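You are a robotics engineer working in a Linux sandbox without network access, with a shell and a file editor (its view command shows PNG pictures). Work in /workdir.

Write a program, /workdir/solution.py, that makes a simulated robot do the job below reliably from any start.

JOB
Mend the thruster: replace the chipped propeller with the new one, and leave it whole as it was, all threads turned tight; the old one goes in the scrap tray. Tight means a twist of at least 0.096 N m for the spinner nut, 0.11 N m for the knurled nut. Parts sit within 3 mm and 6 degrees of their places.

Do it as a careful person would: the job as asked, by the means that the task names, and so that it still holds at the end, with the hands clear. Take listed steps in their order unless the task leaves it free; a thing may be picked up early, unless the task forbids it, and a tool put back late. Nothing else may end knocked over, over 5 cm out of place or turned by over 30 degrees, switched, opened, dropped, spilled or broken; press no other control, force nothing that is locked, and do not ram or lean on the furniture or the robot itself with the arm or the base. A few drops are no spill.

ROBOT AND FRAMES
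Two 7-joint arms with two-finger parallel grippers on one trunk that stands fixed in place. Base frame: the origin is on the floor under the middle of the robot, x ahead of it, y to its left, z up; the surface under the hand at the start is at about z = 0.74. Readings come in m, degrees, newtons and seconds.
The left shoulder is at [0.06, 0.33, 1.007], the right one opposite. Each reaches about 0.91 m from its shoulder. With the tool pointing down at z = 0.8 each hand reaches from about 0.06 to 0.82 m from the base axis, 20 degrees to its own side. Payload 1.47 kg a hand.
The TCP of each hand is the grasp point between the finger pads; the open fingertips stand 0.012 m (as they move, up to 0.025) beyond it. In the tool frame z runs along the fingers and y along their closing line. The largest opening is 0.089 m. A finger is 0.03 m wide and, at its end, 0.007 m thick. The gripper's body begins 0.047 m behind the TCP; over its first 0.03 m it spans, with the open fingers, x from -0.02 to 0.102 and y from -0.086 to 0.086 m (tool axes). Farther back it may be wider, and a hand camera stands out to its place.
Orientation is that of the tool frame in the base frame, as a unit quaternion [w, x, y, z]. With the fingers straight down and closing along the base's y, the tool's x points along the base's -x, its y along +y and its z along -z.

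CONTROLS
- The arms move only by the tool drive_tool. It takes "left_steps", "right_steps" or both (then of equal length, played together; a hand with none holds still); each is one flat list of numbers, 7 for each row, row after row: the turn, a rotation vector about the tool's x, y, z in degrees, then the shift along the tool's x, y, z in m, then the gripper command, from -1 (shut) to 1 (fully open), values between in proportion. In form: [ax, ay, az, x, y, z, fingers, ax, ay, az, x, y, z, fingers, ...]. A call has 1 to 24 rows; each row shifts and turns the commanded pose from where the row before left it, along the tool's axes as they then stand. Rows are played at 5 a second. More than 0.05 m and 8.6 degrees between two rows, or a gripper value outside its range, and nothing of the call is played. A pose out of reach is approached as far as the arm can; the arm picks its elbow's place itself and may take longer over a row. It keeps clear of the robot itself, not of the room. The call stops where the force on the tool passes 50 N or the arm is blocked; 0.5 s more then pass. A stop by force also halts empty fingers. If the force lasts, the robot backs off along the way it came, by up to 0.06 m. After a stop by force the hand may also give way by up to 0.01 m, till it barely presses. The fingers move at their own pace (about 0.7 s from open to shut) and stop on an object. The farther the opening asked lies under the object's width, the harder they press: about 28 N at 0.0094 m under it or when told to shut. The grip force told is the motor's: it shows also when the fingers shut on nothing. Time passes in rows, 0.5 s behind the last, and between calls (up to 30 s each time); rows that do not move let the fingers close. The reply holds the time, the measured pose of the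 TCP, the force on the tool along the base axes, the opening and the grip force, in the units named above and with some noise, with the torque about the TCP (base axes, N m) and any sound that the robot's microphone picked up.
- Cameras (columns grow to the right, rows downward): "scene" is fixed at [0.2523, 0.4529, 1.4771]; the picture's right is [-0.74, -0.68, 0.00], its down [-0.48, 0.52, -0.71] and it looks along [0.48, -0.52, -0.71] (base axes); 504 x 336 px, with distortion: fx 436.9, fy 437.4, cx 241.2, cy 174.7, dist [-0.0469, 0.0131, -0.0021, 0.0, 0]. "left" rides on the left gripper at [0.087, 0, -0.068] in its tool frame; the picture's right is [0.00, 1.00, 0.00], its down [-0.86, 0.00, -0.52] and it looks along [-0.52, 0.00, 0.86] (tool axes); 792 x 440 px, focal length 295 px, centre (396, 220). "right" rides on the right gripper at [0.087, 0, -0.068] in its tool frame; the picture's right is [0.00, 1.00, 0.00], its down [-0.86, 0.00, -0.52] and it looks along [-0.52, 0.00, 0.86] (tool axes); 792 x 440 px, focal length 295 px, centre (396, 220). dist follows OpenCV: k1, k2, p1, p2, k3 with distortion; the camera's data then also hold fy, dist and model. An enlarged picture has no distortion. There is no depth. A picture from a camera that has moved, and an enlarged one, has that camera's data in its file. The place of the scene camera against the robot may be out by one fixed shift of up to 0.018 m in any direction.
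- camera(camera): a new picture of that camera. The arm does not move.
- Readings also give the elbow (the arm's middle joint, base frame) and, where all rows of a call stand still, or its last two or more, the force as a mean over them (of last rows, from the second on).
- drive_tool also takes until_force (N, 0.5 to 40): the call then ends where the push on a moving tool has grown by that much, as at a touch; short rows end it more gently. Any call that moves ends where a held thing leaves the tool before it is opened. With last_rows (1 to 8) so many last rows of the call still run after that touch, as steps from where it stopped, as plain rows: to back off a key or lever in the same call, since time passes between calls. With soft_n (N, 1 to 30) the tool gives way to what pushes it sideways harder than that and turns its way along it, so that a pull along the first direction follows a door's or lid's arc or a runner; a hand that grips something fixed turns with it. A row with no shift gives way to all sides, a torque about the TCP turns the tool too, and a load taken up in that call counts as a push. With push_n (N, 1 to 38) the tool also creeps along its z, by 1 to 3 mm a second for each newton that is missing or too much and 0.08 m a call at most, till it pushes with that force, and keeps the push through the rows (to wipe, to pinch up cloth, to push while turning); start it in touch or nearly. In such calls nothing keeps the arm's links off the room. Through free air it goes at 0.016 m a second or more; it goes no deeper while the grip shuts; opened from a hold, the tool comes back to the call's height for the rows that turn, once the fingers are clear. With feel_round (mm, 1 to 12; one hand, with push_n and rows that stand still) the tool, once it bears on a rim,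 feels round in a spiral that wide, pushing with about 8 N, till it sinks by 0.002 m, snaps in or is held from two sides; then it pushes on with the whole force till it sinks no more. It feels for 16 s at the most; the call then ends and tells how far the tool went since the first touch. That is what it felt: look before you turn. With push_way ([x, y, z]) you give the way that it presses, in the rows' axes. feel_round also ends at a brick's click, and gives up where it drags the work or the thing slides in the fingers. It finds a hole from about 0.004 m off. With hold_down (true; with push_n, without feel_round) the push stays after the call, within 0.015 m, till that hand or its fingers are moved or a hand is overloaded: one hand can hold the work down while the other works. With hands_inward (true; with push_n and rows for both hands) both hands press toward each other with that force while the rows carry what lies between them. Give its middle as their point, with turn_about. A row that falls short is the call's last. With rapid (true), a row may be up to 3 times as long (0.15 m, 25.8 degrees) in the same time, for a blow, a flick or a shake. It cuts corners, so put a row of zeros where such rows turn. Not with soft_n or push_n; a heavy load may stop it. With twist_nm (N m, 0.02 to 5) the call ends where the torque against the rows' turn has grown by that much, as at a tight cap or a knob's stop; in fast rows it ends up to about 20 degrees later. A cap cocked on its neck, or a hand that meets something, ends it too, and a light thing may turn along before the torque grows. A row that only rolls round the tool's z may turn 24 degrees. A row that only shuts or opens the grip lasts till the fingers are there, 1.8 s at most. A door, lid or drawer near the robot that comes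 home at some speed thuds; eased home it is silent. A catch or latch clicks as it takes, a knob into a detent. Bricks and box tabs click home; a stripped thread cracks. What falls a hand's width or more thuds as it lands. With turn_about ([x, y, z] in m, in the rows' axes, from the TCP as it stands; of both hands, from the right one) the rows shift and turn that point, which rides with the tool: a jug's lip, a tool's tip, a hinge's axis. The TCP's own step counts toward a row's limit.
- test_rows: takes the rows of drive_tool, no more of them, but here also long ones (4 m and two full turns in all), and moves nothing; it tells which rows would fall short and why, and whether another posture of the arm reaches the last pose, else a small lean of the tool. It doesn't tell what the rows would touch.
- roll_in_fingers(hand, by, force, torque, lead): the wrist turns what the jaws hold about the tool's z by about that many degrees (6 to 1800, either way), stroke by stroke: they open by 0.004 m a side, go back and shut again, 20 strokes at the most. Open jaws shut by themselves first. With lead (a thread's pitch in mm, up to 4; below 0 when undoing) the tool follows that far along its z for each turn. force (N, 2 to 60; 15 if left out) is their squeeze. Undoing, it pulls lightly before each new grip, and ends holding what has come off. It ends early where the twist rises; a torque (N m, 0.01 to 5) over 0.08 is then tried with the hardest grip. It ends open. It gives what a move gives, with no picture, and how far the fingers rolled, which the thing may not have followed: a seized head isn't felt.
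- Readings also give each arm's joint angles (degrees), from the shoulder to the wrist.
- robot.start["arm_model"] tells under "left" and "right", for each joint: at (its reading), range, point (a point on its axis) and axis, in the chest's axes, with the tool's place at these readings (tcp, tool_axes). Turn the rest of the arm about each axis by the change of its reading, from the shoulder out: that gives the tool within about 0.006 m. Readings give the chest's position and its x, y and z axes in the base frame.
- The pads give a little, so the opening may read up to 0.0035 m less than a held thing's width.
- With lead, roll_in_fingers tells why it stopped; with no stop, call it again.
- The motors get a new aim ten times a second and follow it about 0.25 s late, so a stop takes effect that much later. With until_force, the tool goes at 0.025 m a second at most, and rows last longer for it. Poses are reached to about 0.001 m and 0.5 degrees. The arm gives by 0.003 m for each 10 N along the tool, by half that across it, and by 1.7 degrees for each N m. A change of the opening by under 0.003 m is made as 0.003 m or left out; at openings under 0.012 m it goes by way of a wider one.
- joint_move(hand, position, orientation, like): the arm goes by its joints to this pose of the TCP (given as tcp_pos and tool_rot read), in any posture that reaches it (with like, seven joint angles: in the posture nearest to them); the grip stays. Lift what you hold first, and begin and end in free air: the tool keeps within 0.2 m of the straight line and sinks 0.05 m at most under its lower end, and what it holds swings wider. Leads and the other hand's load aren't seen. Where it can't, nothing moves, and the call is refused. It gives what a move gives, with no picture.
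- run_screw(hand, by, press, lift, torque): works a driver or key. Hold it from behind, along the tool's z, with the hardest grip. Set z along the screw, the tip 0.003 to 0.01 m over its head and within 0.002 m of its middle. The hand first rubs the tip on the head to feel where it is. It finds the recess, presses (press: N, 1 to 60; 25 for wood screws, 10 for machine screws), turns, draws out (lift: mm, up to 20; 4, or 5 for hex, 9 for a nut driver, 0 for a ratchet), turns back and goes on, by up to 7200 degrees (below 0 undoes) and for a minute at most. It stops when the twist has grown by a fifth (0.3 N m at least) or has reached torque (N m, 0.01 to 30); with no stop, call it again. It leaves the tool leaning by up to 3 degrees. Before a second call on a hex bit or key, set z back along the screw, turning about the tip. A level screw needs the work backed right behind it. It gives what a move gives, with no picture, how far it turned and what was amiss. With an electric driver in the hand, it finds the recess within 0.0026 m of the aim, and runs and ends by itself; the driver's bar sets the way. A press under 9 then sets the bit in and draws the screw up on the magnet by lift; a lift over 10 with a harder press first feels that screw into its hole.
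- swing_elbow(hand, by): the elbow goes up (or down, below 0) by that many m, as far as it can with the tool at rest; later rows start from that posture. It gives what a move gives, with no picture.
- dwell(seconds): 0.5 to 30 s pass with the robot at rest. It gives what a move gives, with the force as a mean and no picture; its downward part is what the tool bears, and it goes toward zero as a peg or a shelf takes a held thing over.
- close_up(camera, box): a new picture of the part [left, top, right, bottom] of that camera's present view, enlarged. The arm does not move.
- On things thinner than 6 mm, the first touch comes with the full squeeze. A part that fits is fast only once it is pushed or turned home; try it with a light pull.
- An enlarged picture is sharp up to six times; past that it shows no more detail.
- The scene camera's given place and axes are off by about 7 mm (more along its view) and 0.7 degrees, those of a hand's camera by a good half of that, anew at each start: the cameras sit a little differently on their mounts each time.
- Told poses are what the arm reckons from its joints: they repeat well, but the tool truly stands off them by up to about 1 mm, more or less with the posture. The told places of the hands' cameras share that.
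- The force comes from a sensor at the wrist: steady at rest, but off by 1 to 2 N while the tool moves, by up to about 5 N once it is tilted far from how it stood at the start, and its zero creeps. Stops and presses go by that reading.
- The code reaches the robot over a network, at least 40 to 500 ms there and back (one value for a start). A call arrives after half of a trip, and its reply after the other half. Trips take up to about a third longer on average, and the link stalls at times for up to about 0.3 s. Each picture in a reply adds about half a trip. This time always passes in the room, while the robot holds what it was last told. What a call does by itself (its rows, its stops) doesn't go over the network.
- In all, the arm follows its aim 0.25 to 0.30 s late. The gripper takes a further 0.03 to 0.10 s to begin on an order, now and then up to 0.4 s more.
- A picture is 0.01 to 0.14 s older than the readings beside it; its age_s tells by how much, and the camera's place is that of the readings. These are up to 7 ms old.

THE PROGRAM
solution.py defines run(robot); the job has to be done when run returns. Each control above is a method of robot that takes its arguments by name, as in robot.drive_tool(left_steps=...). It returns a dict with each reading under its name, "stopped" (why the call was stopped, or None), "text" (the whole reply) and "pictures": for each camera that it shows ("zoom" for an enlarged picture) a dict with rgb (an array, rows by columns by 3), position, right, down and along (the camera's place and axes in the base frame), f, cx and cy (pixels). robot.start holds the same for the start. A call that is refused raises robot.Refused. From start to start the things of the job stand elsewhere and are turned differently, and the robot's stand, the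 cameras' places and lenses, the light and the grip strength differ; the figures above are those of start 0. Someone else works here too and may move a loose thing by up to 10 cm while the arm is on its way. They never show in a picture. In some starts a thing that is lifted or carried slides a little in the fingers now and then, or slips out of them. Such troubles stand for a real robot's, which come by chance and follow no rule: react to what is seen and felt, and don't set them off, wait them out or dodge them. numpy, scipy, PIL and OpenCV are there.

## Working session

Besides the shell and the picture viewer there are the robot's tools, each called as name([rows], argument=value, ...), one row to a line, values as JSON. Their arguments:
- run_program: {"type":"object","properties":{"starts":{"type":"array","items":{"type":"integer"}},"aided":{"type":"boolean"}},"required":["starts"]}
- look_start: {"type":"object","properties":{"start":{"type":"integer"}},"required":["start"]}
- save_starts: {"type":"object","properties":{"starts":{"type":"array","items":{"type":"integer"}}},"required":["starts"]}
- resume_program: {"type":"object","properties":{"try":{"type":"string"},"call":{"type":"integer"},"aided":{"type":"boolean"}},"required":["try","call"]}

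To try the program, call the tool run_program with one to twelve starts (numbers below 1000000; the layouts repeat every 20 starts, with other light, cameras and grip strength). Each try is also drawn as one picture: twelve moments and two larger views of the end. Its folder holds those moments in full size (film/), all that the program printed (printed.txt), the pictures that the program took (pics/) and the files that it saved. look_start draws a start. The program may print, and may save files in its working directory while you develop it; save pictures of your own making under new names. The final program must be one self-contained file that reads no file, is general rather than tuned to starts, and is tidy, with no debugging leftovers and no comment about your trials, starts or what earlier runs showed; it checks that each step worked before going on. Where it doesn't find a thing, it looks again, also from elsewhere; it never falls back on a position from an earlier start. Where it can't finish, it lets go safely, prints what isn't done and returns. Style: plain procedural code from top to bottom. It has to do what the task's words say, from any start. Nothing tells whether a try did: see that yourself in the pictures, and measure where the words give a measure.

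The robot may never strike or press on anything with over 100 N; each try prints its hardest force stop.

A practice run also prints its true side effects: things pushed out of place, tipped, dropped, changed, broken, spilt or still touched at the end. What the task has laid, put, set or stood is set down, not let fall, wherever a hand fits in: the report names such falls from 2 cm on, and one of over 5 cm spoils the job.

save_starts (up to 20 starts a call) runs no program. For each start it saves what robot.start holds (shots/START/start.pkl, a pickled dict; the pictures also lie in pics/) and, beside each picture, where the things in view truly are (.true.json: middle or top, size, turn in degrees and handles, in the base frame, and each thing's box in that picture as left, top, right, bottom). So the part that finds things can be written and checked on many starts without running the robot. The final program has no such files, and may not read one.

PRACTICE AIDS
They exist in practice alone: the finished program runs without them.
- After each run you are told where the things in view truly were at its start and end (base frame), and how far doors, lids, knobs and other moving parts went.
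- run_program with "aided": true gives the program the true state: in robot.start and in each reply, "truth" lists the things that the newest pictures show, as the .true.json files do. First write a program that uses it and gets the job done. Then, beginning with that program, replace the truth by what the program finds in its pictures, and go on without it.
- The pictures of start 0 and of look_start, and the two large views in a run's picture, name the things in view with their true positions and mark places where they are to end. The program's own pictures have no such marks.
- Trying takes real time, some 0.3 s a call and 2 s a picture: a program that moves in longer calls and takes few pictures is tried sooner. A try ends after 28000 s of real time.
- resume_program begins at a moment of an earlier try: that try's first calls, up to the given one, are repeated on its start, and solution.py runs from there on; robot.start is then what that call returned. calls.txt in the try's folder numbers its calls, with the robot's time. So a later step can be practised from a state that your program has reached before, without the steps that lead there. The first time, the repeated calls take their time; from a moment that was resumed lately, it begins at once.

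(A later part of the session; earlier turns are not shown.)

```bash
cd /workdir && wc -l src/*.py && cat src/j_job.py
```

```text
   51 src/a_head.py
  230 src/b_motion.py
  117 src/c_camera.py
   95 src/d_thruster.py
  194 src/e_parts.py
  214 src/f_table.py
  127 src/g_finding.py
  244 src/h_handling.py
   71 src/i_threads.py
  137 src/j_job.py
 1480 total


# ---------------------------------------------------------------- the job

def fetch(part, goal, upright=True):
    """Get a part into a hand that reaches the goal, and lift it; if asked, standing and in a true grip."""
    for _ in range(16):
        if not part.seen and not part.turned:
            find(part, goal)
        hand = hand_for(part.pose[0], goal)
        if part.turned:
            unscrew(part, hand)
        else:
            grasp(part, hand, ways_to_take(part, hand, upright))
        if S.held and not lift() and part.pitch:
            part.turned = 540
        if S.held and reaches(hand, goal) and (not upright or is_upright(part) and not S.held.rough):
            return
        if S.held:
            park(goal)
        part.seen = False
    raise Unfinished(f"the {part.name} could not be picked up")


def take_off(part):
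    """Take a part off the thruster and put it on the table."""
    goal = part.pose[0]
    for _ in range(8):
        try:
            if not part.seen:
                find(part, goal)
            if not inside_box(part.pose[0], S.centre, S.heading, PLATE, 0.02):
                return
            fetch(part, goal, upright=False)
            park(goal)
            return
        except Slipped:
            pass
    raise Unfinished(f"the {part.name} keeps slipping out")


def is_in_tray(part):
    find_tray(hand_for(S.centre, S.tray[0]))
    find(part, S.tray[0])
    return inside_box(part.pose[0], *S.tray, TRAY, -0.012)


def scrap(part):
    """Put a part down in the scrap tray."""
    for _ in range(8):
        try:
            find_tray(hand_for(S.centre, S.tray[0] if S.tray else S.centre))
            fetch(part, S.tray[0], upright=False)
            if not set_down([(S.tray[0], 0)], TRAY_FLOOR):
                park(S.tray[0])
            elif is_in_tray(part):
                return
        except Slipped:
            pass
    raise Unfinished(f"the {part.name} is not in the tray")


def check_on(part):
    if not is_in_tray(part):
        scrap(part)


def is_seated(part):
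    hand = hand_for(seat_of(part, "right")[0], S.centre)
    seat = seat_of(part, hand)[0]
    return (inspect(part, hand, seat[:2], part.seat + np.array([0, 0.003, 0.006]))
            and np.linalg.norm(part.pose[0] - seat) < 0.0025 and tilt_of(part.pose[1]) < 6)


def fit(part):
    """Put a part in its place on the thruster; a nut is turned tight."""
    goal = seat_of(part, "right")[0]
    for _ in range(8):
        try:
            part.seen = False
            fetch(part, goal)
            hand = S.held.hand
            if not put_on():
                rise(hand, OVER + part.grip, speed=0.05)
                park(goal)
            elif part.pitch:
                tight = screw_down()
                if tight and (is_seated(part) or part.turned > 4.5 * 360):
                    return
            else:
                release()
                rise(hand, CLEAR, speed=0.06)
                if is_seated(part):
                    return
        except Slipped:
            pass
    raise Unfinished(f"the {part.name} is not in its place")


def let_go():
    """Set down whatever is held and take both hands away."""
    try:
        if S.held:
            park(S.centre)
    except (Slipped, Unfinished):
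        S.held = None
    for hand in SIDE:
        if S.fingers[hand] < -0.99:
            set_fingers(hand, opening_of(hand) + 0.012)
        stand_aside(hand)


def run(robot):
    S.robot, S.reading, S.table, S.held, S.tray = robot, robot.start, TABLE_GUESS, None, None
    S.aim, S.shaft, S.studs, S.yaw = {}, {}, {}, {}
    S.fingers = {hand: finger_command(opening_of(hand)) for hand in SIDE}
    S.mount = {hand: np.zeros(6) for hand in SIDE}
    for hand in SIDE:
        adopt_reading(hand)
    S.parts = list_parts()
    nut_a, nut_b, nozzle, spinner, old, new = S.parts
    steps = [(take_off, nut_a), (take_off, nut_b), (take_off, nozzle), (take_off, spinner), (scrap, old),
             (fit, new), (fit, spinner), (fit, nozzle), (fit, nut_a), (fit, nut_b), (check_on, old)]
    try:
        find_thruster()
        for part in (nut_a, nut_b, nozzle, spinner, old):
            part.pose, part.seen = seat_of(part, hand_for(S.centre, S.centre)), True
        find(new, S.centre)
        while steps:
            step, part = steps[0]
            step(part)
            steps.pop(0)
        print("The thruster is mended.")
    except (Unfinished, robot.Refused) as reason:
        print(f"Stopped: {reason}. Not done:",
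              ", ".join(f"{step.__name__.replace('_', ' ')} the {part.name}" for step, part in steps))
    let_go()
```

```bash
cd /workdir && cat src/a_head.py src/b_motion.py src/c_camera.py
```

```text
"""Replace the thruster's chipped propeller and build the thruster up again.

Lengths are in metres, angles in degrees, places in the base frame, heights over the
table. A part's pose is its middle and its axes, with z along its bore.
"""
from functools import cache
from types import SimpleNamespace

import cv2
import numpy as np
from scipy import ndimage
from scipy.optimize import least_squares
from scipy.spatial.transform import Rotation

# The robot.
SIDE = {"left": 1, "right": -1}
SHOULDER = {"left": np.array([0.06, 0.33]), "right": np.array([0.06, -0.33])}
REACH = (0.24, 0.71)            # from the shoulder, with the tool upright
WRIST_RANGE = 135               # how far the last joint is used, either way
LEAN_RANGE = (-30, 40)          # how far the hand can lean just over the table
ROW_TIME = 0.2
FULL_OPENING, FINGER_HALF = 0.089, 0.015
CAMERA_PLACE = np.array([0.0865, 0.0, -0.068])
CAMERA_AXES = np.array([[0, 1, 0], [-0.8555, 0, -0.5178], [-0.5178, 0, 0.8555]]).T
FOCAL, PICTURE = 295.4, np.array([792, 440])
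TABLE_GUESS = 0.74

# The thruster and the tray.
STUD_SPACING = 0.046            # from the shaft
NOZZLE_TOP, NUT_TOP = 0.087, 0.106
MOTOR_TOP, SHAFT_TOP, STUD_TOP = 0.054, 0.093, 0.101
THREAD_TURNS = 6
PLATE, PLATE_TOP = (0.08, 0.13), 0.01
TRAY, TRAY_FLOOR, TRAY_RIM = (0.10, 0.11), 0.004, 0.03

LOW = 0.045                     # a part at this height passes over the tray and loose parts,
OVER = 0.12                     # at this one over the thruster;
CLEAR = 0.15                    # so does an empty hand with its TCP here,
HIGH = 0.3                      # and here it has room to swing.
TIGHT = 0.2                     # N m; well over what the job asks
MAP_HALF, MAP_STEP, MAP_LAYER = 0.45, 0.003, 0.002

S = SimpleNamespace()           # what is known so far; run() fills it


class Slipped(Exception):
    """The held part has left the fingers."""


class Unfinished(Exception):
    """The job cannot go on."""


# ---------------------------------------------------------------- moving

def turn(axis, degrees):
    return Rotation.from_euler(axis, degrees, degrees=True).as_matrix()


def tool_axes(yaw, lean=0.0):
    """Fingers down, turned by yaw; a lean over 0 lifts the camera's side."""
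    return turn("z", yaw) @ turn("y", lean) @ np.diag([-1.0, 1.0, -1.0])


def yaw_of(axes):
    return np.degrees(np.arctan2(-axes[0, 1], axes[1, 1]))


def tilt_of(axes):
    return np.degrees(np.arccos(np.clip(axes[2, 2], -1, 1)))


def nearest_turn(angle, near, period=360):
    return near + (angle - near + period / 2) % period - period / 2


def apart(a, b):
    """The level distance between places."""
    return np.linalg.norm(np.asarray(a)[..., :2] - np.asarray(b)[..., :2], axis=-1)


def at(xy, height):
    """The point that lies that high over the table."""
    return np.array([xy[0], xy[1], S.table + height])


def tip_length(opening):
    """How far the fingertips stand beyond the TCP."""
    return np.interp(opening, [0.02, 0.03, 0.045, 0.06, 0.075, 0.089],
                     [0.0247, 0.0245, 0.0229, 0.0205, 0.0167, 0.0117])


def opening_for(width):
    return width + (0.016 if width > 0.03 else 0.012)


def corner_depth(opening, lean):
    """How far the fingers' lowest corner lies under the TCP."""
    return tip_length(opening) * np.cos(np.radians(lean)) + FINGER_HALF * abs(np.sin(np.radians(lean)))


def middle_yaw(hand, xy):
    """The yaw at which the last joint is in the middle of its range."""
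    way = np.asarray(xy)[:2] - SHOULDER[hand]
    return np.degrees(np.arctan2(way[1], way[0])) + 180 * SIDE[hand]


def wrist_yaws(hand, xy):
    return middle_yaw(hand, xy) + np.arange(-WRIST_RANGE, WRIST_RANGE + 1, 15)


def easy_yaw(hand, xy, wish=0.0):
    middle = middle_yaw(hand, xy)
    return np.clip(wish, middle - WRIST_RANGE, middle + WRIST_RANGE)


def reaches(hand, xy):
    return REACH[0] <= apart(xy, SHOULDER[hand]) <= REACH[1]


def strain(hand, grip):
    """How hard a pose is for the arm. Leaning toward the shoulder straightens the wrist,
    and the elbow would have to swing round."""
    wrist = abs(grip.yaw - middle_yaw(hand, grip.place))
    reach = apart(grip.place - 0.27 * tool_axes(grip.yaw, grip.lean)[:, 2], SHOULDER[hand])
    beyond = max(wrist - WRIST_RANGE + 0.8 * max(grip.lean, 0), 0)
    inward = max(grip.lean * np.cos(np.radians(wrist)) - 18, 0)
    return 2e-4 * wrist + 0.02 * beyond + 0.03 * inward + 2 * (abs(grip.lean) > 10 and not 0.27 < reach < 0.7)


def within_reach(hand, xy):
    distance = apart(xy, SHOULDER[hand])
    return SHOULDER[hand] + (xy[:2] - SHOULDER[hand]) * np.clip(distance, 0.28, 0.66) / distance


def hand_for(place, goal):
    """The hand that best serves both places; if neither can, the one nearer to the first."""
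    hand = min(SIDE, key=lambda name: max(apart(place, SHOULDER[name]), apart(goal, SHOULDER[name])))
    if reaches(hand, place) and reaches(hand, goal):
        return hand
    return min(SIDE, key=lambda name: abs(apart(place, SHOULDER[name]) - 0.45))


def command(name, **args):
    S.reading = getattr(S.robot, name)(**args)
    if S.held and opening_of(S.held.hand) < 0.4 * S.held.width:
        held, S.held = S.held, None
        held.part.pose, held.part.seen = pose_in_hand(held), False
        adopt_reading(held.hand)
        raise Slipped
    return S.reading


def tool_pose(hand):
    w, x, y, z = S.reading[hand + "_tool_rot"]
    return np.array(S.reading[hand + "_tcp_pos"]), Rotation.from_quat([x, y, z, w]).as_matrix()


def pose_in_hand(held):
    place, axes = tool_pose(held.hand)
    return place + axes @ held.middle, axes @ held.axes


def opening_of(hand):
    return S.reading[hand + "_gripper_width"]


def swivel_of(hand):
    """How far the upper arm is turned about itself."""
    return abs(S.reading[hand + "_joint angles"][2])


def adopt_reading(hand):
    """Take the measured pose as the one that the next rows start from."""
    place, axes = tool_pose(hand)
    rough = middle_yaw(hand, place) + SIDE[hand] * S.reading[hand + "_joint angles"][6]
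    S.aim[hand] = SimpleNamespace(place=place, axes=axes, yaw=nearest_turn(yaw_of(axes), rough),
                                  lean=np.degrees(np.arctan2(axes[2, 0], -axes[2, 2])))


def note_drift(hand):
    """Have the next move make up for where the arm has come to rest."""
    place, axes = tool_pose(hand)
    aim = S.aim[hand]
    if np.linalg.norm(place - aim.place) > 0.0004:
        aim.place = place
    if Rotation.from_matrix(aim.axes.T @ axes).magnitude() > np.radians(0.35):
        aim.axes = axes


def settle(hand):
    command("dwell", seconds=0.5)
    note_drift(hand)


def finger_command(opening):
    return float(np.clip(2 * opening / FULL_OPENING - 1, -1, 1))


def set_fingers(hand, opening):
    S.fingers[hand] = finger_command(opening)
    command("drive_tool", **{hand + "_steps": [0, 0, 0, 0, 0, 0, S.fingers[hand]]})


def move(hand, place=None, yaw=None, lean=0.0, point=(0, 0, 0), via=(), speed=0.2, **guard):
    """Take a point that rides with the tool to a place, along straight lines.
    Returns why the move was stopped, or None."""
    aim = S.aim[hand]
    start, first_lean, row_turn = aim.place + aim.axes @ point, aim.lean, 7
    place = start if place is None else np.asarray(place, float)
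    yaw = aim.yaw if yaw is None else yaw
    near_and_upright = np.linalg.norm(place - start) < 0.003 and lean == 0 and abs(aim.lean) < 2
    if near_and_upright and abs(yaw - aim.yaw) > row_turn and not np.any(point):
        start, first_lean, row_turn, speed = np.array([*place[:2], start[2]]), lean, 23, 0.004
    corners = np.array([start, *via, place])
    run = np.cumsum([0, *np.linalg.norm(np.diff(corners, axis=0), axis=1)])
    count = int(np.ceil(max(1, run[-1] / (speed * ROW_TIME), np.hypot(yaw - aim.yaw, lean - first_lean) / row_turn)))
    rows, last, last_axes = [], aim.place, aim.axes
    for share in np.linspace(0, 1, count + 1):
        axes = tool_axes(aim.yaw + share * (yaw - aim.yaw), first_lean + share * (lean - first_lean))
        here = np.array([np.interp(share * run[-1], run, values) for values in corners.T]) - axes @ point
        row = [*Rotation.from_matrix(last_axes.T @ axes).as_rotvec(degrees=True), *last_axes.T @ (here - last)]
        if np.abs(row).max() > 1e-7:
            rows.append([round(float(value), 7) for value in row] + [S.fingers[hand]])
        last, last_axes = here, axes
    for first in range(0, len(rows), 24):
        reply = command("drive_tool", **{hand + "_steps": sum(rows[first:first + 24], [])}, **guard)
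        why = reply["stopped"] or ("out of reach" if "out of reach" in reply["text"] else None)
        if why:
            adopt_reading(hand)
            if "left the tool" in why:
                settle(hand)
            return why
    S.aim[hand] = SimpleNamespace(place=last, axes=last_axes, yaw=yaw, lean=lean)
    return None


def rise(hand, height, **how):
    """Go straight up until the TCP is at least that high."""
    aim = S.aim[hand]
    if aim.place[2] < S.table + height - 0.002:
        return move(hand, at(aim.place, height), lean=aim.lean, **how)
    return None


def travel(hand, xy, height):
    """Go over a place with the wrist in its middle, which keeps the shoulder from winding up."""
    move(hand, yaw=middle_yaw(hand, S.aim[hand].place))
    yaw = middle_yaw(hand, xy)
    move(hand, at(xy, height), yaw)
    if swivel_of(hand) > 20:
        rise(hand, HIGH)
        x, y, z, w = Rotation.from_matrix(tool_axes(yaw)).as_quat().tolist()
        try:
            command("joint_move", hand=hand, position=S.aim[hand].place.tolist(), orientation=[w, x, y, z],
                    like=[float(180 - SIDE[hand] * yaw), 10, 0, 95, 0, 75, 0])
        except S.robot.Refused:
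            command("swing_elbow", hand=hand, by=0.2)
        adopt_reading(hand)
        move(hand, at(xy, height), yaw)


def stand_aside(hand):
    spot = [0.33, 0.40 * SIDE[hand]]
    if apart(S.aim[hand].place, spot) > 0.02:
        rise(hand, CLEAR)
        travel(hand, spot, HIGH)


def go_over(hand, xy, height, yaw, opening):
    """Bring the empty hand over a place, by a way that clears everything."""
    stand_aside("left" if hand == "right" else "right")
    rise(hand, CLEAR)
    S.fingers[hand] = finger_command(opening)
    if apart(S.aim[hand].place, xy) > 0.06 or swivel_of(hand) > 60:
        travel(hand, xy, height)
    if np.linalg.norm(S.aim[hand].place - at(xy, height)) > 0.002:
        move(hand, at(xy, height))
    move(hand, at(xy, height), yaw)
    if opening_of(hand) < opening - 0.003 or opening_of(hand) > opening + 0.01:
        set_fingers(hand, opening)


# ---------------------------------------------------------------- pictures

def camera_pose(tool, mount):
    """Place and axes (right, down, along) of a hand's camera; mount is its error."""
    place, axes = tool
    return (place + axes @ (CAMERA_PLACE + mount[:3]),
            axes @ CAMERA_AXES @ Rotation.from_rotvec(mount[3:]).as_matrix())


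def project(view, points):
    q = (np.asarray(points) - view.eye) @ view.axes
    return view.centre + view.f * q[..., :2] / np.maximum(q[..., 2:], 1e-3)


def take_picture(hand, point=None, radius=0.03):
    """The hand camera's whole view, or a close-up of a ball round a point."""
    settle(hand)
    tool = tool_pose(hand)
    eye, axes = camera_pose(tool, S.mount[hand])
    if point is None:
        picture = S.robot.camera(camera=hand)["pictures"][hand]
    else:
        q = (point - eye) @ axes
        half = np.clip(FOCAL * radius / q[2], 40, 220) * np.array([1.8, 1.0])
        middle = np.clip(PICTURE / 2 + FOCAL * q[:2] / q[2], half, PICTURE - half)
        box = [int(round(v)) for v in (*(middle - half), *(middle + half))]
        picture = S.robot.close_up(camera=hand, box=box)["pictures"]["zoom"]
    return SimpleNamespace(rgb=np.asarray(picture["rgb"], np.float32), f=picture["f"],
                           centre=np.array([picture["cx"], picture["cy"]]), eye=eye, axes=axes,
                           tool=tool, opening=opening_of(hand))


def look_round(hand, xy, height, target_height=None, radius=None):
    """Three pictures from over a place, with the camera on three sides of it."""
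    spot = within_reach(hand, xy)
    middle = middle_yaw(hand, spot)
    first = 1 if S.aim[hand].yaw > middle else -1
    views = []
    for wrist in (115 * first, 0, -115 * first):
        go_over(hand, spot, height, middle + wrist, FULL_OPENING)
        views.append(take_picture(hand, radius and at(xy, target_height), radius))
    return views


def behind_fingers(view, points, margin=0.001):
    """Which points the hand's own fingers hide from its camera."""
    place, axes = view.tool
    eye = (view.eye - place) @ axes
    ray = (points - place) @ axes - eye
    ray[np.abs(ray) < 1e-9] = 1e-9
    gap, tip = view.opening / 2 - margin, tip_length(view.opening) + margin
    hidden = np.zeros(ray.shape[:-1], bool)
    for side in (-1, 1):
        for outer, end in ((0.011, tip), (0.018, tip - 0.010), (0.06, tip - 0.036)):
            a = (np.array([-0.0155 - margin, side * gap, -0.06]) - eye) / ray
            b = (np.array([0.0155 + margin, side * (gap + outer + margin), end]) - eye) / ray
            enter, leave = np.minimum(a, b).max(-1), np.maximum(a, b).min(-1)
            hidden |= (enter < leave) & (enter < 1) & (leave > 0)
    return hidden


def in_sight(view, points, margin=0.001):
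    pixels = project(view, points)
    inside = ((pixels > 2) & (pixels < np.array(view.rgb.shape[1::-1]) - 3)).all(-1)
    return inside & ~behind_fingers(view, points, margin)


def level_grid(xy, half, step, height):
    """A square of points on a level plane; rows run along x, columns along y."""
    run = np.arange(-round(half / step), round(half / step) + 1) * step
    x, y = np.meshgrid(xy[0] + run, xy[1] + run, indexing="ij")
    return np.dstack([x, y, np.full_like(x, S.table + height)])


def pixels_per_metre(view, point):
    return view.f / ((point - view.eye) @ view.axes[:, 2])


def sample(view, grid):
    """The picture's colours at a grid of points."""
    pixels = project(view, grid).astype(np.float32)
    return cv2.remap(view.rgb, pixels[..., 0], pixels[..., 1], cv2.INTER_LINEAR,
                     borderMode=cv2.BORDER_REPLICATE)


def ring_mean(image, inner, outer):
    """The mean over a ring round each pixel; the radii are in pixels."""
    size = int(outer) + 1
    distance = np.hypot(*np.mgrid[-size:size + 1, -size:size + 1])
    kernel = ((distance >= inner) & (distance <= outer)).astype(np.float32)
    return cv2.filter2D(np.asarray(image, np.float32), -1, kernel / kernel.sum())


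def peaks(score, apart, count, least):
    """Indices of the highest local maxima."""
    score, found = score.copy(), []
    while len(found) < count and score.max() > least:
        i, j = np.unravel_index(score.argmax(), score.shape)
        found.append((i, j))
        cv2.circle(score, (int(j), int(i)), int(apart), float(least), -1)
    return found


def colour_masks(rgb):
    """Where the colours of the things of the job are."""
    r, g, b = np.moveaxis(np.asarray(rgb, np.float32) + 4, -1, 0)
    usual = np.median(rgb[::4, ::4].max(-1))
    yellow = (g > 0.58 * r) & (g < 1.05 * r) & (b < 0.7 * g)
    patches, count = ndimage.label(yellow)
    shine = (np.bincount(patches[r > 0.75 * usual], minlength=count + 1) / np.bincount(patches.ravel()).clip(1))[patches]
    plain = np.minimum(np.minimum(r, g), b) > 0.62 * np.maximum(np.maximum(r, g), b)
    return dict(orange=(g < 0.72 * r) & (g > 0.42 * r) & (b < 0.6 * g) & (r > 60),
                red=(g < 0.72 * r) & (b < 0.78 * r) & (b > 0.72 * g) & (r > 45),
                brass=yellow & (shine > 0.05), olive=yellow & (shine < 0.25),
                plain=plain, dark=plain & (g < 0.95 * usual))
```

```bash
cd /workdir && cat src/d_thruster.py src/e_parts.py
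```

```text
# ---------------------------------------------------------------- the thruster

def thruster_candidates(view):
    """Places and yaws where an orange ring has a dark nut on either side."""
    step = 0.002
    rim = level_grid(view.tool[0][:2] + [0.08, 0], 0.36, step, NOZZLE_TOP)
    tops = rim + [0, 0, NUT_TOP - NOZZLE_TOP - 0.004]
    orange = colour_masks(sample(view, rim))["orange"] & in_sight(view, rim)
    ring = ring_mean(orange, 0.0245 / step, 0.028 / step) - ring_mean(orange, 0.045 / step, 0.055 / step)
    rgb = sample(view, tops)
    dark = colour_masks(rgb)["plain"] & (rgb.mean(-1) < 0.62 * np.median(view.rgb)) & in_sight(view, tops)
    nut = ring_mean(dark, 0, 0.009 / step)
    found = []
    for i, j in peaks(ring, 0.03 / step, 8, 0.3):
        yaws = np.arange(-90, 90, 3)
        di, dj = np.array([-np.sin(np.radians(yaws)), np.cos(np.radians(yaws))]) * STUD_SPACING / step
        both = np.minimum(ndimage.map_coordinates(nut, [i + di, j + dj], order=1),
                          ndimage.map_coordinates(nut, [i - di, j - dj], order=1))
        yaw = np.degrees(np.angle((both ** 4 * np.exp(2j * np.radians(yaws))).sum())) / 2
        if both.max() > 0.4:
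            found.append((ring[i, j] * both.max(), rim[i, j, :2], yaw))
    return [(xy, yaw) for _, xy, yaw in sorted(found, key=lambda item: -item[0])]


def nut_hole(view, guess, within):
    """The pixel at the middle of the hole in a knurled nut's top, or None."""
    step = 0.0002
    grid = level_grid(guess, within + 0.008, step, NUT_TOP)
    shade = cv2.GaussianBlur(np.log(sample(view, grid).mean(-1) + 8), (0, 0), 0.8)
    face = ring_mean(shade, 0.003 / step, 0.007 / step)
    spread = np.sqrt(np.maximum(ring_mean(shade ** 2, 0.003 / step, 0.007 / step) - face ** 2, 0))
    score = face - ring_mean(shade, 0.001 / step, 0.002 / step) - 4 * spread
    score[np.linalg.norm(grid[..., :2] - guess[:2], axis=-1) > within] = 0
    score[ring_mean(in_sight(view, grid), 0, 0.005 / step) < 0.99] = 0
    found = peaks(score, 1, 1, 0.15)
    if not found:
        return None
    middle = np.array(found[0], float)
    angles, radii = np.linspace(0, 2 * np.pi, 48, endpoint=False), np.arange(6, 17, 0.25)
    ways = np.array([np.cos(angles), np.sin(angles)])
    for _ in range(2):
        spokes = ndimage.map_coordinates(shade, middle[:, None, None] + ways[..., None] * radii, order=1)
        weight = np.maximum(np.gradient(spokes, axis=1), 0) ** 3 + 1e-12
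        edge = (weight * radii).sum(1) / weight.sum(1)
        middle += least_squares(lambda c: c[:2] @ ways + c[2] - edge, [0, 0, 11],
                                loss="cauchy", f_scale=0.4).x[:2]
    return project(view, grid[0, 0] + [*middle * step, 0])


def stud_places(xy, yaw):
    across = turn("z", yaw)[:2, 1] * STUD_SPACING
    return np.array([xy - across, xy + across])


def fit_mount(sightings, xy, yaw):
    """The camera's mount error and the thruster's place that explain the sightings."""
    def misses(x):
        out = []
        for view, stud, pixel in sightings:
            view.eye, view.axes = camera_pose(view.tool, x[:6])
            hole = at(stud_places(x[6:8], np.degrees(x[8]))[stud], NUT_TOP)
            out.extend((project(view, hole) - pixel) / view.f * ((hole - view.eye) @ view.axes[:, 2]))
        return np.array([*np.array(out) / 0.0002, *x[:3] / 0.005, *x[3:6] / 0.006])

    x = np.array([0, 0, 0, 0, 0, 0, *xy, np.radians(yaw)])
    x = least_squares(misses, x, x_scale=0.001).x
    x = least_squares(misses, x, x_scale=0.001, loss="soft_l1", f_scale=2).x
    return x[:6], x[6:8], np.degrees(x[8]), np.percentile(np.abs(misses(x)[:-6]), 80) * 0.0002


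def calibrate(hand, xy, yaw):
    """Look at the nuts from all round: that tells how the camera sits on the hand
    and where the thruster stands as this arm reckons it."""
    sightings, miss = [], 1.0
    S.mount[hand] = np.zeros(6)
    for wrist, across, height in ((-135, 0, 0.24), (-135, -1, 0.16), (-135, 1, 0.16), (-45, 0, 0.17),
                                  (40, 0.6, 0.16), (40, -0.6, 0.16), (130, 0, 0.17), (130, 0, 0.24)):
        spot = xy + turn("z", yaw)[:2, 1] * STUD_SPACING * across
        if not reaches(hand, spot):
            spot = xy
        go_over(hand, spot, height, middle_yaw(hand, xy) + SIDE[hand] * wrist, FULL_OPENING)
        view = take_picture(hand, at(xy, NUT_TOP), 0.058)
        for stud, guess in enumerate(stud_places(xy, yaw)):
            pixel = nut_hole(view, guess, 0.025 if len(sightings) < 8 else 0.012)
            if pixel is not None:
                sightings.append((view, stud, pixel))
        if len(sightings) < 2:
            return False
        S.mount[hand], xy, yaw, miss = fit_mount(sightings, xy, yaw)
    if len(sightings) < 10 or miss > 0.0007:
        return False
    S.shaft[hand], S.studs[hand], S.yaw[hand] = xy, stud_places(xy, yaw), yaw
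    return True


# ---------------------------------------------------------------- the parts and their edges

def part_shape(profile, rings, lines=(), bore=0.0, period=None):
    """A turned part, from measures in mm. profile: (radius, height) up its side; rings: the
    round edges (radius, height, offset); lines: the straight ones, repeated every period."""
    points, tangents = [], []
    for radius, height, offset in rings:
        angle = np.linspace(0, 2 * np.pi, int(np.clip(4 * radius, 16, 64)), endpoint=False)
        cos, sin = np.cos(angle), np.sin(angle)
        points.extend(np.c_[radius * cos, offset + radius * sin, height + 0 * angle])
        tangents.extend(np.c_[-sin, cos, 0 * angle])
    for line in lines:
        for angle in range(0, 360, period):
            corners = np.array(line) @ turn("z", angle).T
            for a, b in zip(corners, corners[1:]):
                length = np.linalg.norm(b - a)
                count = int(np.ceil(length / 2.5))
                points.extend(a + (b - a) * (k + 0.5) / count for k in range(count))
                tangents.extend([(b - a) / length] * count)
    profile = np.array(profile) / 1000
    return SimpleNamespace(profile=profile, points=np.array(points) / 1000, tangents=np.array(tangents),
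                           bore=bore / 1000, period=period, radius=profile[:, 0].max(),
                           height=profile[-1, 1], reach=np.linalg.norm(np.array(points)[:, :2], axis=1).max() / 1000)


def list_parts():
    """width: between the pads; grip: the TCP over the underside; seat: the underside on the thruster;
    rests: the ways it can lie (tilt, turn about its own axis); turned: how far it is screwed on."""
    def part(name, shape, colour, rests, width, grip, seat, stud=None, pitch=None):
        return SimpleNamespace(name=name, shape=shape, colour=colour, rests=rests, width=width, grip=grip,
                               seat=seat, stud=stud, pitch=pitch, turned=2290 if pitch else 0,
                               pose=None, seen=False, tried=[])

    knurled = part_shape([(9, 0), (9, 4.9), (10.9, 5), (10.9, 18.4), (10.4, 19)],
                         [(9, 0, 0), (10.9, 5.2, 0), (10.9, 18.4, 0), (10.4, 19, 0), (2.3, 19, 0)])
    spinner = part_shape([(10, 0), (10, 13.3), (7.1, 19.3), (2.6, 23.5), (0, 24)], [(10, 0, 0), (10, 13.3, 0)])
    ear = [(-7.9, 28, 37), (-7.9, 53.8, 37), (7.9, 53.8, 37), (7.9, 28, 37)]
    nozzle = part_shape([(28.8, 0), (28.8, 37)],
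                        [(28.8, 0, 0), (28.8, 36.6, 0), (25.9, 37, 0), (2.8, 37, 46), (2.8, 37, -46)], [ear], 25.5, 180)
    blade = [(6.7, 3.3, 11.3), (17, 6.4, 13.4), (20.1, 4, 11.8), (21.3, 1.5, 10), (21.2, -2.2, 7.5),
             (19.3, -6.2, 4.8), (13.8, -7, 4.2), (6.7, -3.3, 6.7)]
    propeller = part_shape([(7.4, 0), (7.4, 25.4), (6.7, 26)], [(7.4, 0.3, 0), (7.4, 25.4, 0), (3.3, 25, 0)],
                           [blade], 4.5, 90)
    on_blades = [(0, 0), (180, 0), (122, 36), (134, 81), (68, 54), (34, 63)]
    return [
        *(part("knurled nut", knurled, "dark", [(0, 0), (180, 0), (90, 0)], 0.022, 0.0285, NOZZLE_TOP, stud, 0.0008)
          for stud in (0, 1)),
        part("nozzle", nozzle, "orange", [(0, 0), (180, 0), (90, 0), (90, 24), (90, -24)], 0.058, 0.04, 0.05),
        part("spinner nut", spinner, "plain", [(0, 0), (90, 0)], 0.020, 0.0265, 0.082, pitch=0.001),
        part("chipped propeller", propeller, "olive", on_blades, 0.0148, 0.04, 0.056),
        part("new propeller", propeller, "brass", on_blades, 0.0148, 0.04, 0.056)]


def depth_of(shape, axes):
    """How far a part that is turned like this reaches below its middle."""
    return max(-((shape.points - [0, 0, shape.height / 2]) @ axes[2]).min(), shape.height / 2 * abs(axes[2, 2]))


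def body_points(part, axes):
    """Points on a part that is turned like this, from its middle."""
    half = part.shape.height / 2
    return (np.array([*part.shape.points, [0, 0, 2 * half]]) - [0, 0, half]) @ axes.T


def outline(shape, pose, view):
    """Points on the edges that the camera sees of a part, and the edges' normals in the picture."""
    middle, axes = pose
    centre = np.array([0, 0, shape.height / 2])
    eye = (view.eye - middle) @ axes + centre
    height = np.arange(0.00075, shape.height, 0.0015)
    radius, above = (np.interp(z, *shape.profile.T[::-1]) for z in (height, height + 1e-5))
    slope = (above - radius) / 1e-5
    cos = (radius + slope * (eye[2] - height)) / np.hypot(*eye[:2])
    points, tangents, rim = [shape.points], [shape.tangents], np.abs(cos) < 0.98
    for side in (-1, 1):
        angle = np.arctan2(eye[1], eye[0]) + side * np.arccos(cos[rim])
        out = np.c_[np.cos(angle), np.sin(angle)]
        points.append(np.c_[out * radius[rim, None], height[rim]])
        tangents.append(np.c_[out * slope[rim, None], np.ones(rim.sum())])
    points, tangents = np.concatenate(points), np.concatenate(tangents)
    ray = (eye - points) / np.linalg.norm(eye - points, axis=1, keepdims=True)
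    path = points + ray * np.arange(0.0005, 0.07, 0.001)[:, None, None]
    off_axis = np.hypot(path[..., 0], path[..., 1])
    solid = np.interp(path[..., 2], *shape.profile.T[::-1], left=0, right=0) - 0.0002
    hidden = ((off_axis < solid) & (off_axis > shape.bore + 0.0002)).any(0)
    points, tangents = (points[~hidden] - centre) @ axes.T + middle, tangents[~hidden] @ axes.T
    along = project(view, points + 1e-4 * tangents) - project(view, points)
    normals = along[:, 1] - 1j * along[:, 0]
    seen = in_sight(view, points)
    return points[seen], (normals / np.maximum(np.abs(normals), 1e-12))[seen]


def gradients(view, blur):
    """The picture's relative contrast across and down, as one complex number for each colour."""
    shade = cv2.GaussianBlur(np.log(view.rgb + 10), (0, 0), blur)
    return (cv2.Sobel(shade, -1, 1, 0) + 1j * cv2.Sobel(shade, -1, 0, 1)) * (blur / 8)


def edge_misses(view, slopes, points, normals, within):
    """How far from each point, along its normal, the picture has an edge, and how clear that is."""
    scale = pixels_per_metre(view, points.mean(0))
    run = np.linspace(-within, within, 41)
    spots = (project(view, points) @ [1, 1j])[:, None] + normals[:, None] * run * scale
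    x, y = spots.real.astype(np.float32), spots.imag.astype(np.float32)
    real, imaginary = (cv2.remap(part, x, y, cv2.INTER_CUBIC) for part in slopes)
    turned = (real + 1j * imaginary) * normals.conj()[:, None, None]
    across, along = (turned.real ** 2).sum(-1), (turned.imag ** 2).sum(-1)
    clear = np.maximum(across - 3 * along, 0) / (across + 0.015 ** 2)
    clear[:, 1:-1] *= (across[:, 1:-1] > across[:, :-2]) & (across[:, 1:-1] >= across[:, 2:])
    clear[:, [0, -1]] = 0
    best = (clear * across ** 0.15 * np.exp(-(run / within) ** 2)).argmax(1)
    return run[best], clear[np.arange(len(best)), best]


def fit_pose(shape, pose, views, frame, play):
    """Move a part's pose till its edges lie on those in the pictures. play: how far it may
    shift (m) along the frame's axes and turn (degrees) about them.
    Returns the pose and the share of its edges that is there."""
    slopes = []
    for view in views:
        slope = gradients(view, max(1.0, 0.00018 * pixels_per_metre(view, pose[0])))
        slopes.append((slope.real.copy(), slope.imag.copy()))
    play = np.array([*play[:3], *np.radians(play[3:])])
    (middle, axes), moved = pose, np.zeros(6)
    for within in (0.003, 0.003, 0.002, 0.002, 0.0013, 0.0013, 0.0009, 0.0009, 0.0006, 0.0006):
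        rows, misses, clear = [], [], []
        for view, slope in zip(views, slopes):
            points, normals = outline(shape, (middle, axes), view)
            if len(points) < 15:
                return pose, 0.0
            miss, weight = edge_misses(view, slope, points, normals, within)
            q = (points - view.eye) @ view.axes
            push = np.c_[normals.real, normals.imag, -(normals.real * q[:, 0] + normals.imag * q[:, 1]) / q[:, 2]]
            push = push @ view.axes.T
            rows.extend(np.c_[push @ frame, np.cross(points - middle, push) @ frame] * play)
            misses.extend(miss)
            clear.extend(weight)
        rows, misses, clear, step = np.array(rows), np.array(misses), np.array(clear), np.zeros(6)
        for _ in range(4):
            weight = clear / ((within / 3) ** 2 + (misses - rows @ step) ** 2) / 2
            step = np.linalg.solve(rows.T * weight @ rows + np.eye(6), rows.T * weight @ misses - moved)
        moved += step
        middle = middle + frame @ (step * play)[:3]
        axes = Rotation.from_rotvec(frame @ (step * play)[3:]).as_matrix() @ axes
    return (middle, axes), np.mean(clear * np.exp(-(misses / 0.0005) ** 2))


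def edge_field(part, view, point, step):
    """For each pixel, how clearly an edge of the part's colour runs there (the length of a
    complex number) and which way (half its angle)."""
    scale = pixels_per_metre(view, point)
    slope = gradients(view, max(0.8, step / 4 * scale))
    coloured = ring_mean(colour_masks(view.rgb)[part.colour], 0, max(1.5, 0.001 * scale)) > 0.15
    field = coloured * (slope ** 2).sum(-1) / ((np.abs(slope) ** 2).sum(-1) + 0.02 ** 2)
    field = cv2.GaussianBlur(np.dstack([field.real, field.imag]), (0, 0), step / 2 * scale)
    return np.pad(field[..., 0] + 1j * field[..., 1], ((0, 1), (0, 1)))


def edge_match(shape, pose, view, field, shifts):
    """How well a part's edges suit a picture, for each shift of its pose."""
    points, normals = outline(shape, pose, view)
    if len(points) < 15:
        return np.zeros(len(shifts))
    some = np.linspace(0, len(points) - 1, 80).astype(int)
    q = ((points[some] - view.eye) @ view.axes).astype(np.float32) + (shifts @ view.axes).astype(np.float32)[:, None]
    x, y = (np.clip(view.f * q[..., k] / q[..., 2] + view.centre[k] + 0.5, -1, field.shape[1 - k] - 1).astype(int)
            for k in (0, 1))
    return (field[y, x] @ normals[some].conj() ** 2).real / len(some)


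def best_matches(shape, poses, shifts, views, fields):
    """For each pose, its best score and the pose at the shift that gives it."""
    found = []
    for middle, axes in poses:
        score = sum(edge_match(shape, (middle, axes), view, field, shifts) for view, field in zip(views, fields))
        found.append((score.max() / len(views), (middle + shifts[score.argmax()], axes)))
    return sorted(found, key=lambda item: -item[0])


def shift_grid(xs, ys, zs):
    return np.stack(np.meshgrid(xs, ys, zs), -1).reshape(-1, 3)


def resting_poses(part, xy, propped=False):
    """The ways a part can lie on level ground, or also propped on something."""
    poses = []
    for tilt, own_turn in part.rests + [(tilt, 0) for tilt in (25, 55, 125, 155) if propped]:
        yaws = range(0, 360, 15) if tilt % 180 else range(0, part.shape.period or 1, 6)
        for yaw in yaws:
            axes = turn("z", yaw) @ turn("y", tilt) @ turn("z", own_turn)
            poses.append((at(xy, depth_of(part.shape, axes)), axes))
    return poses
```

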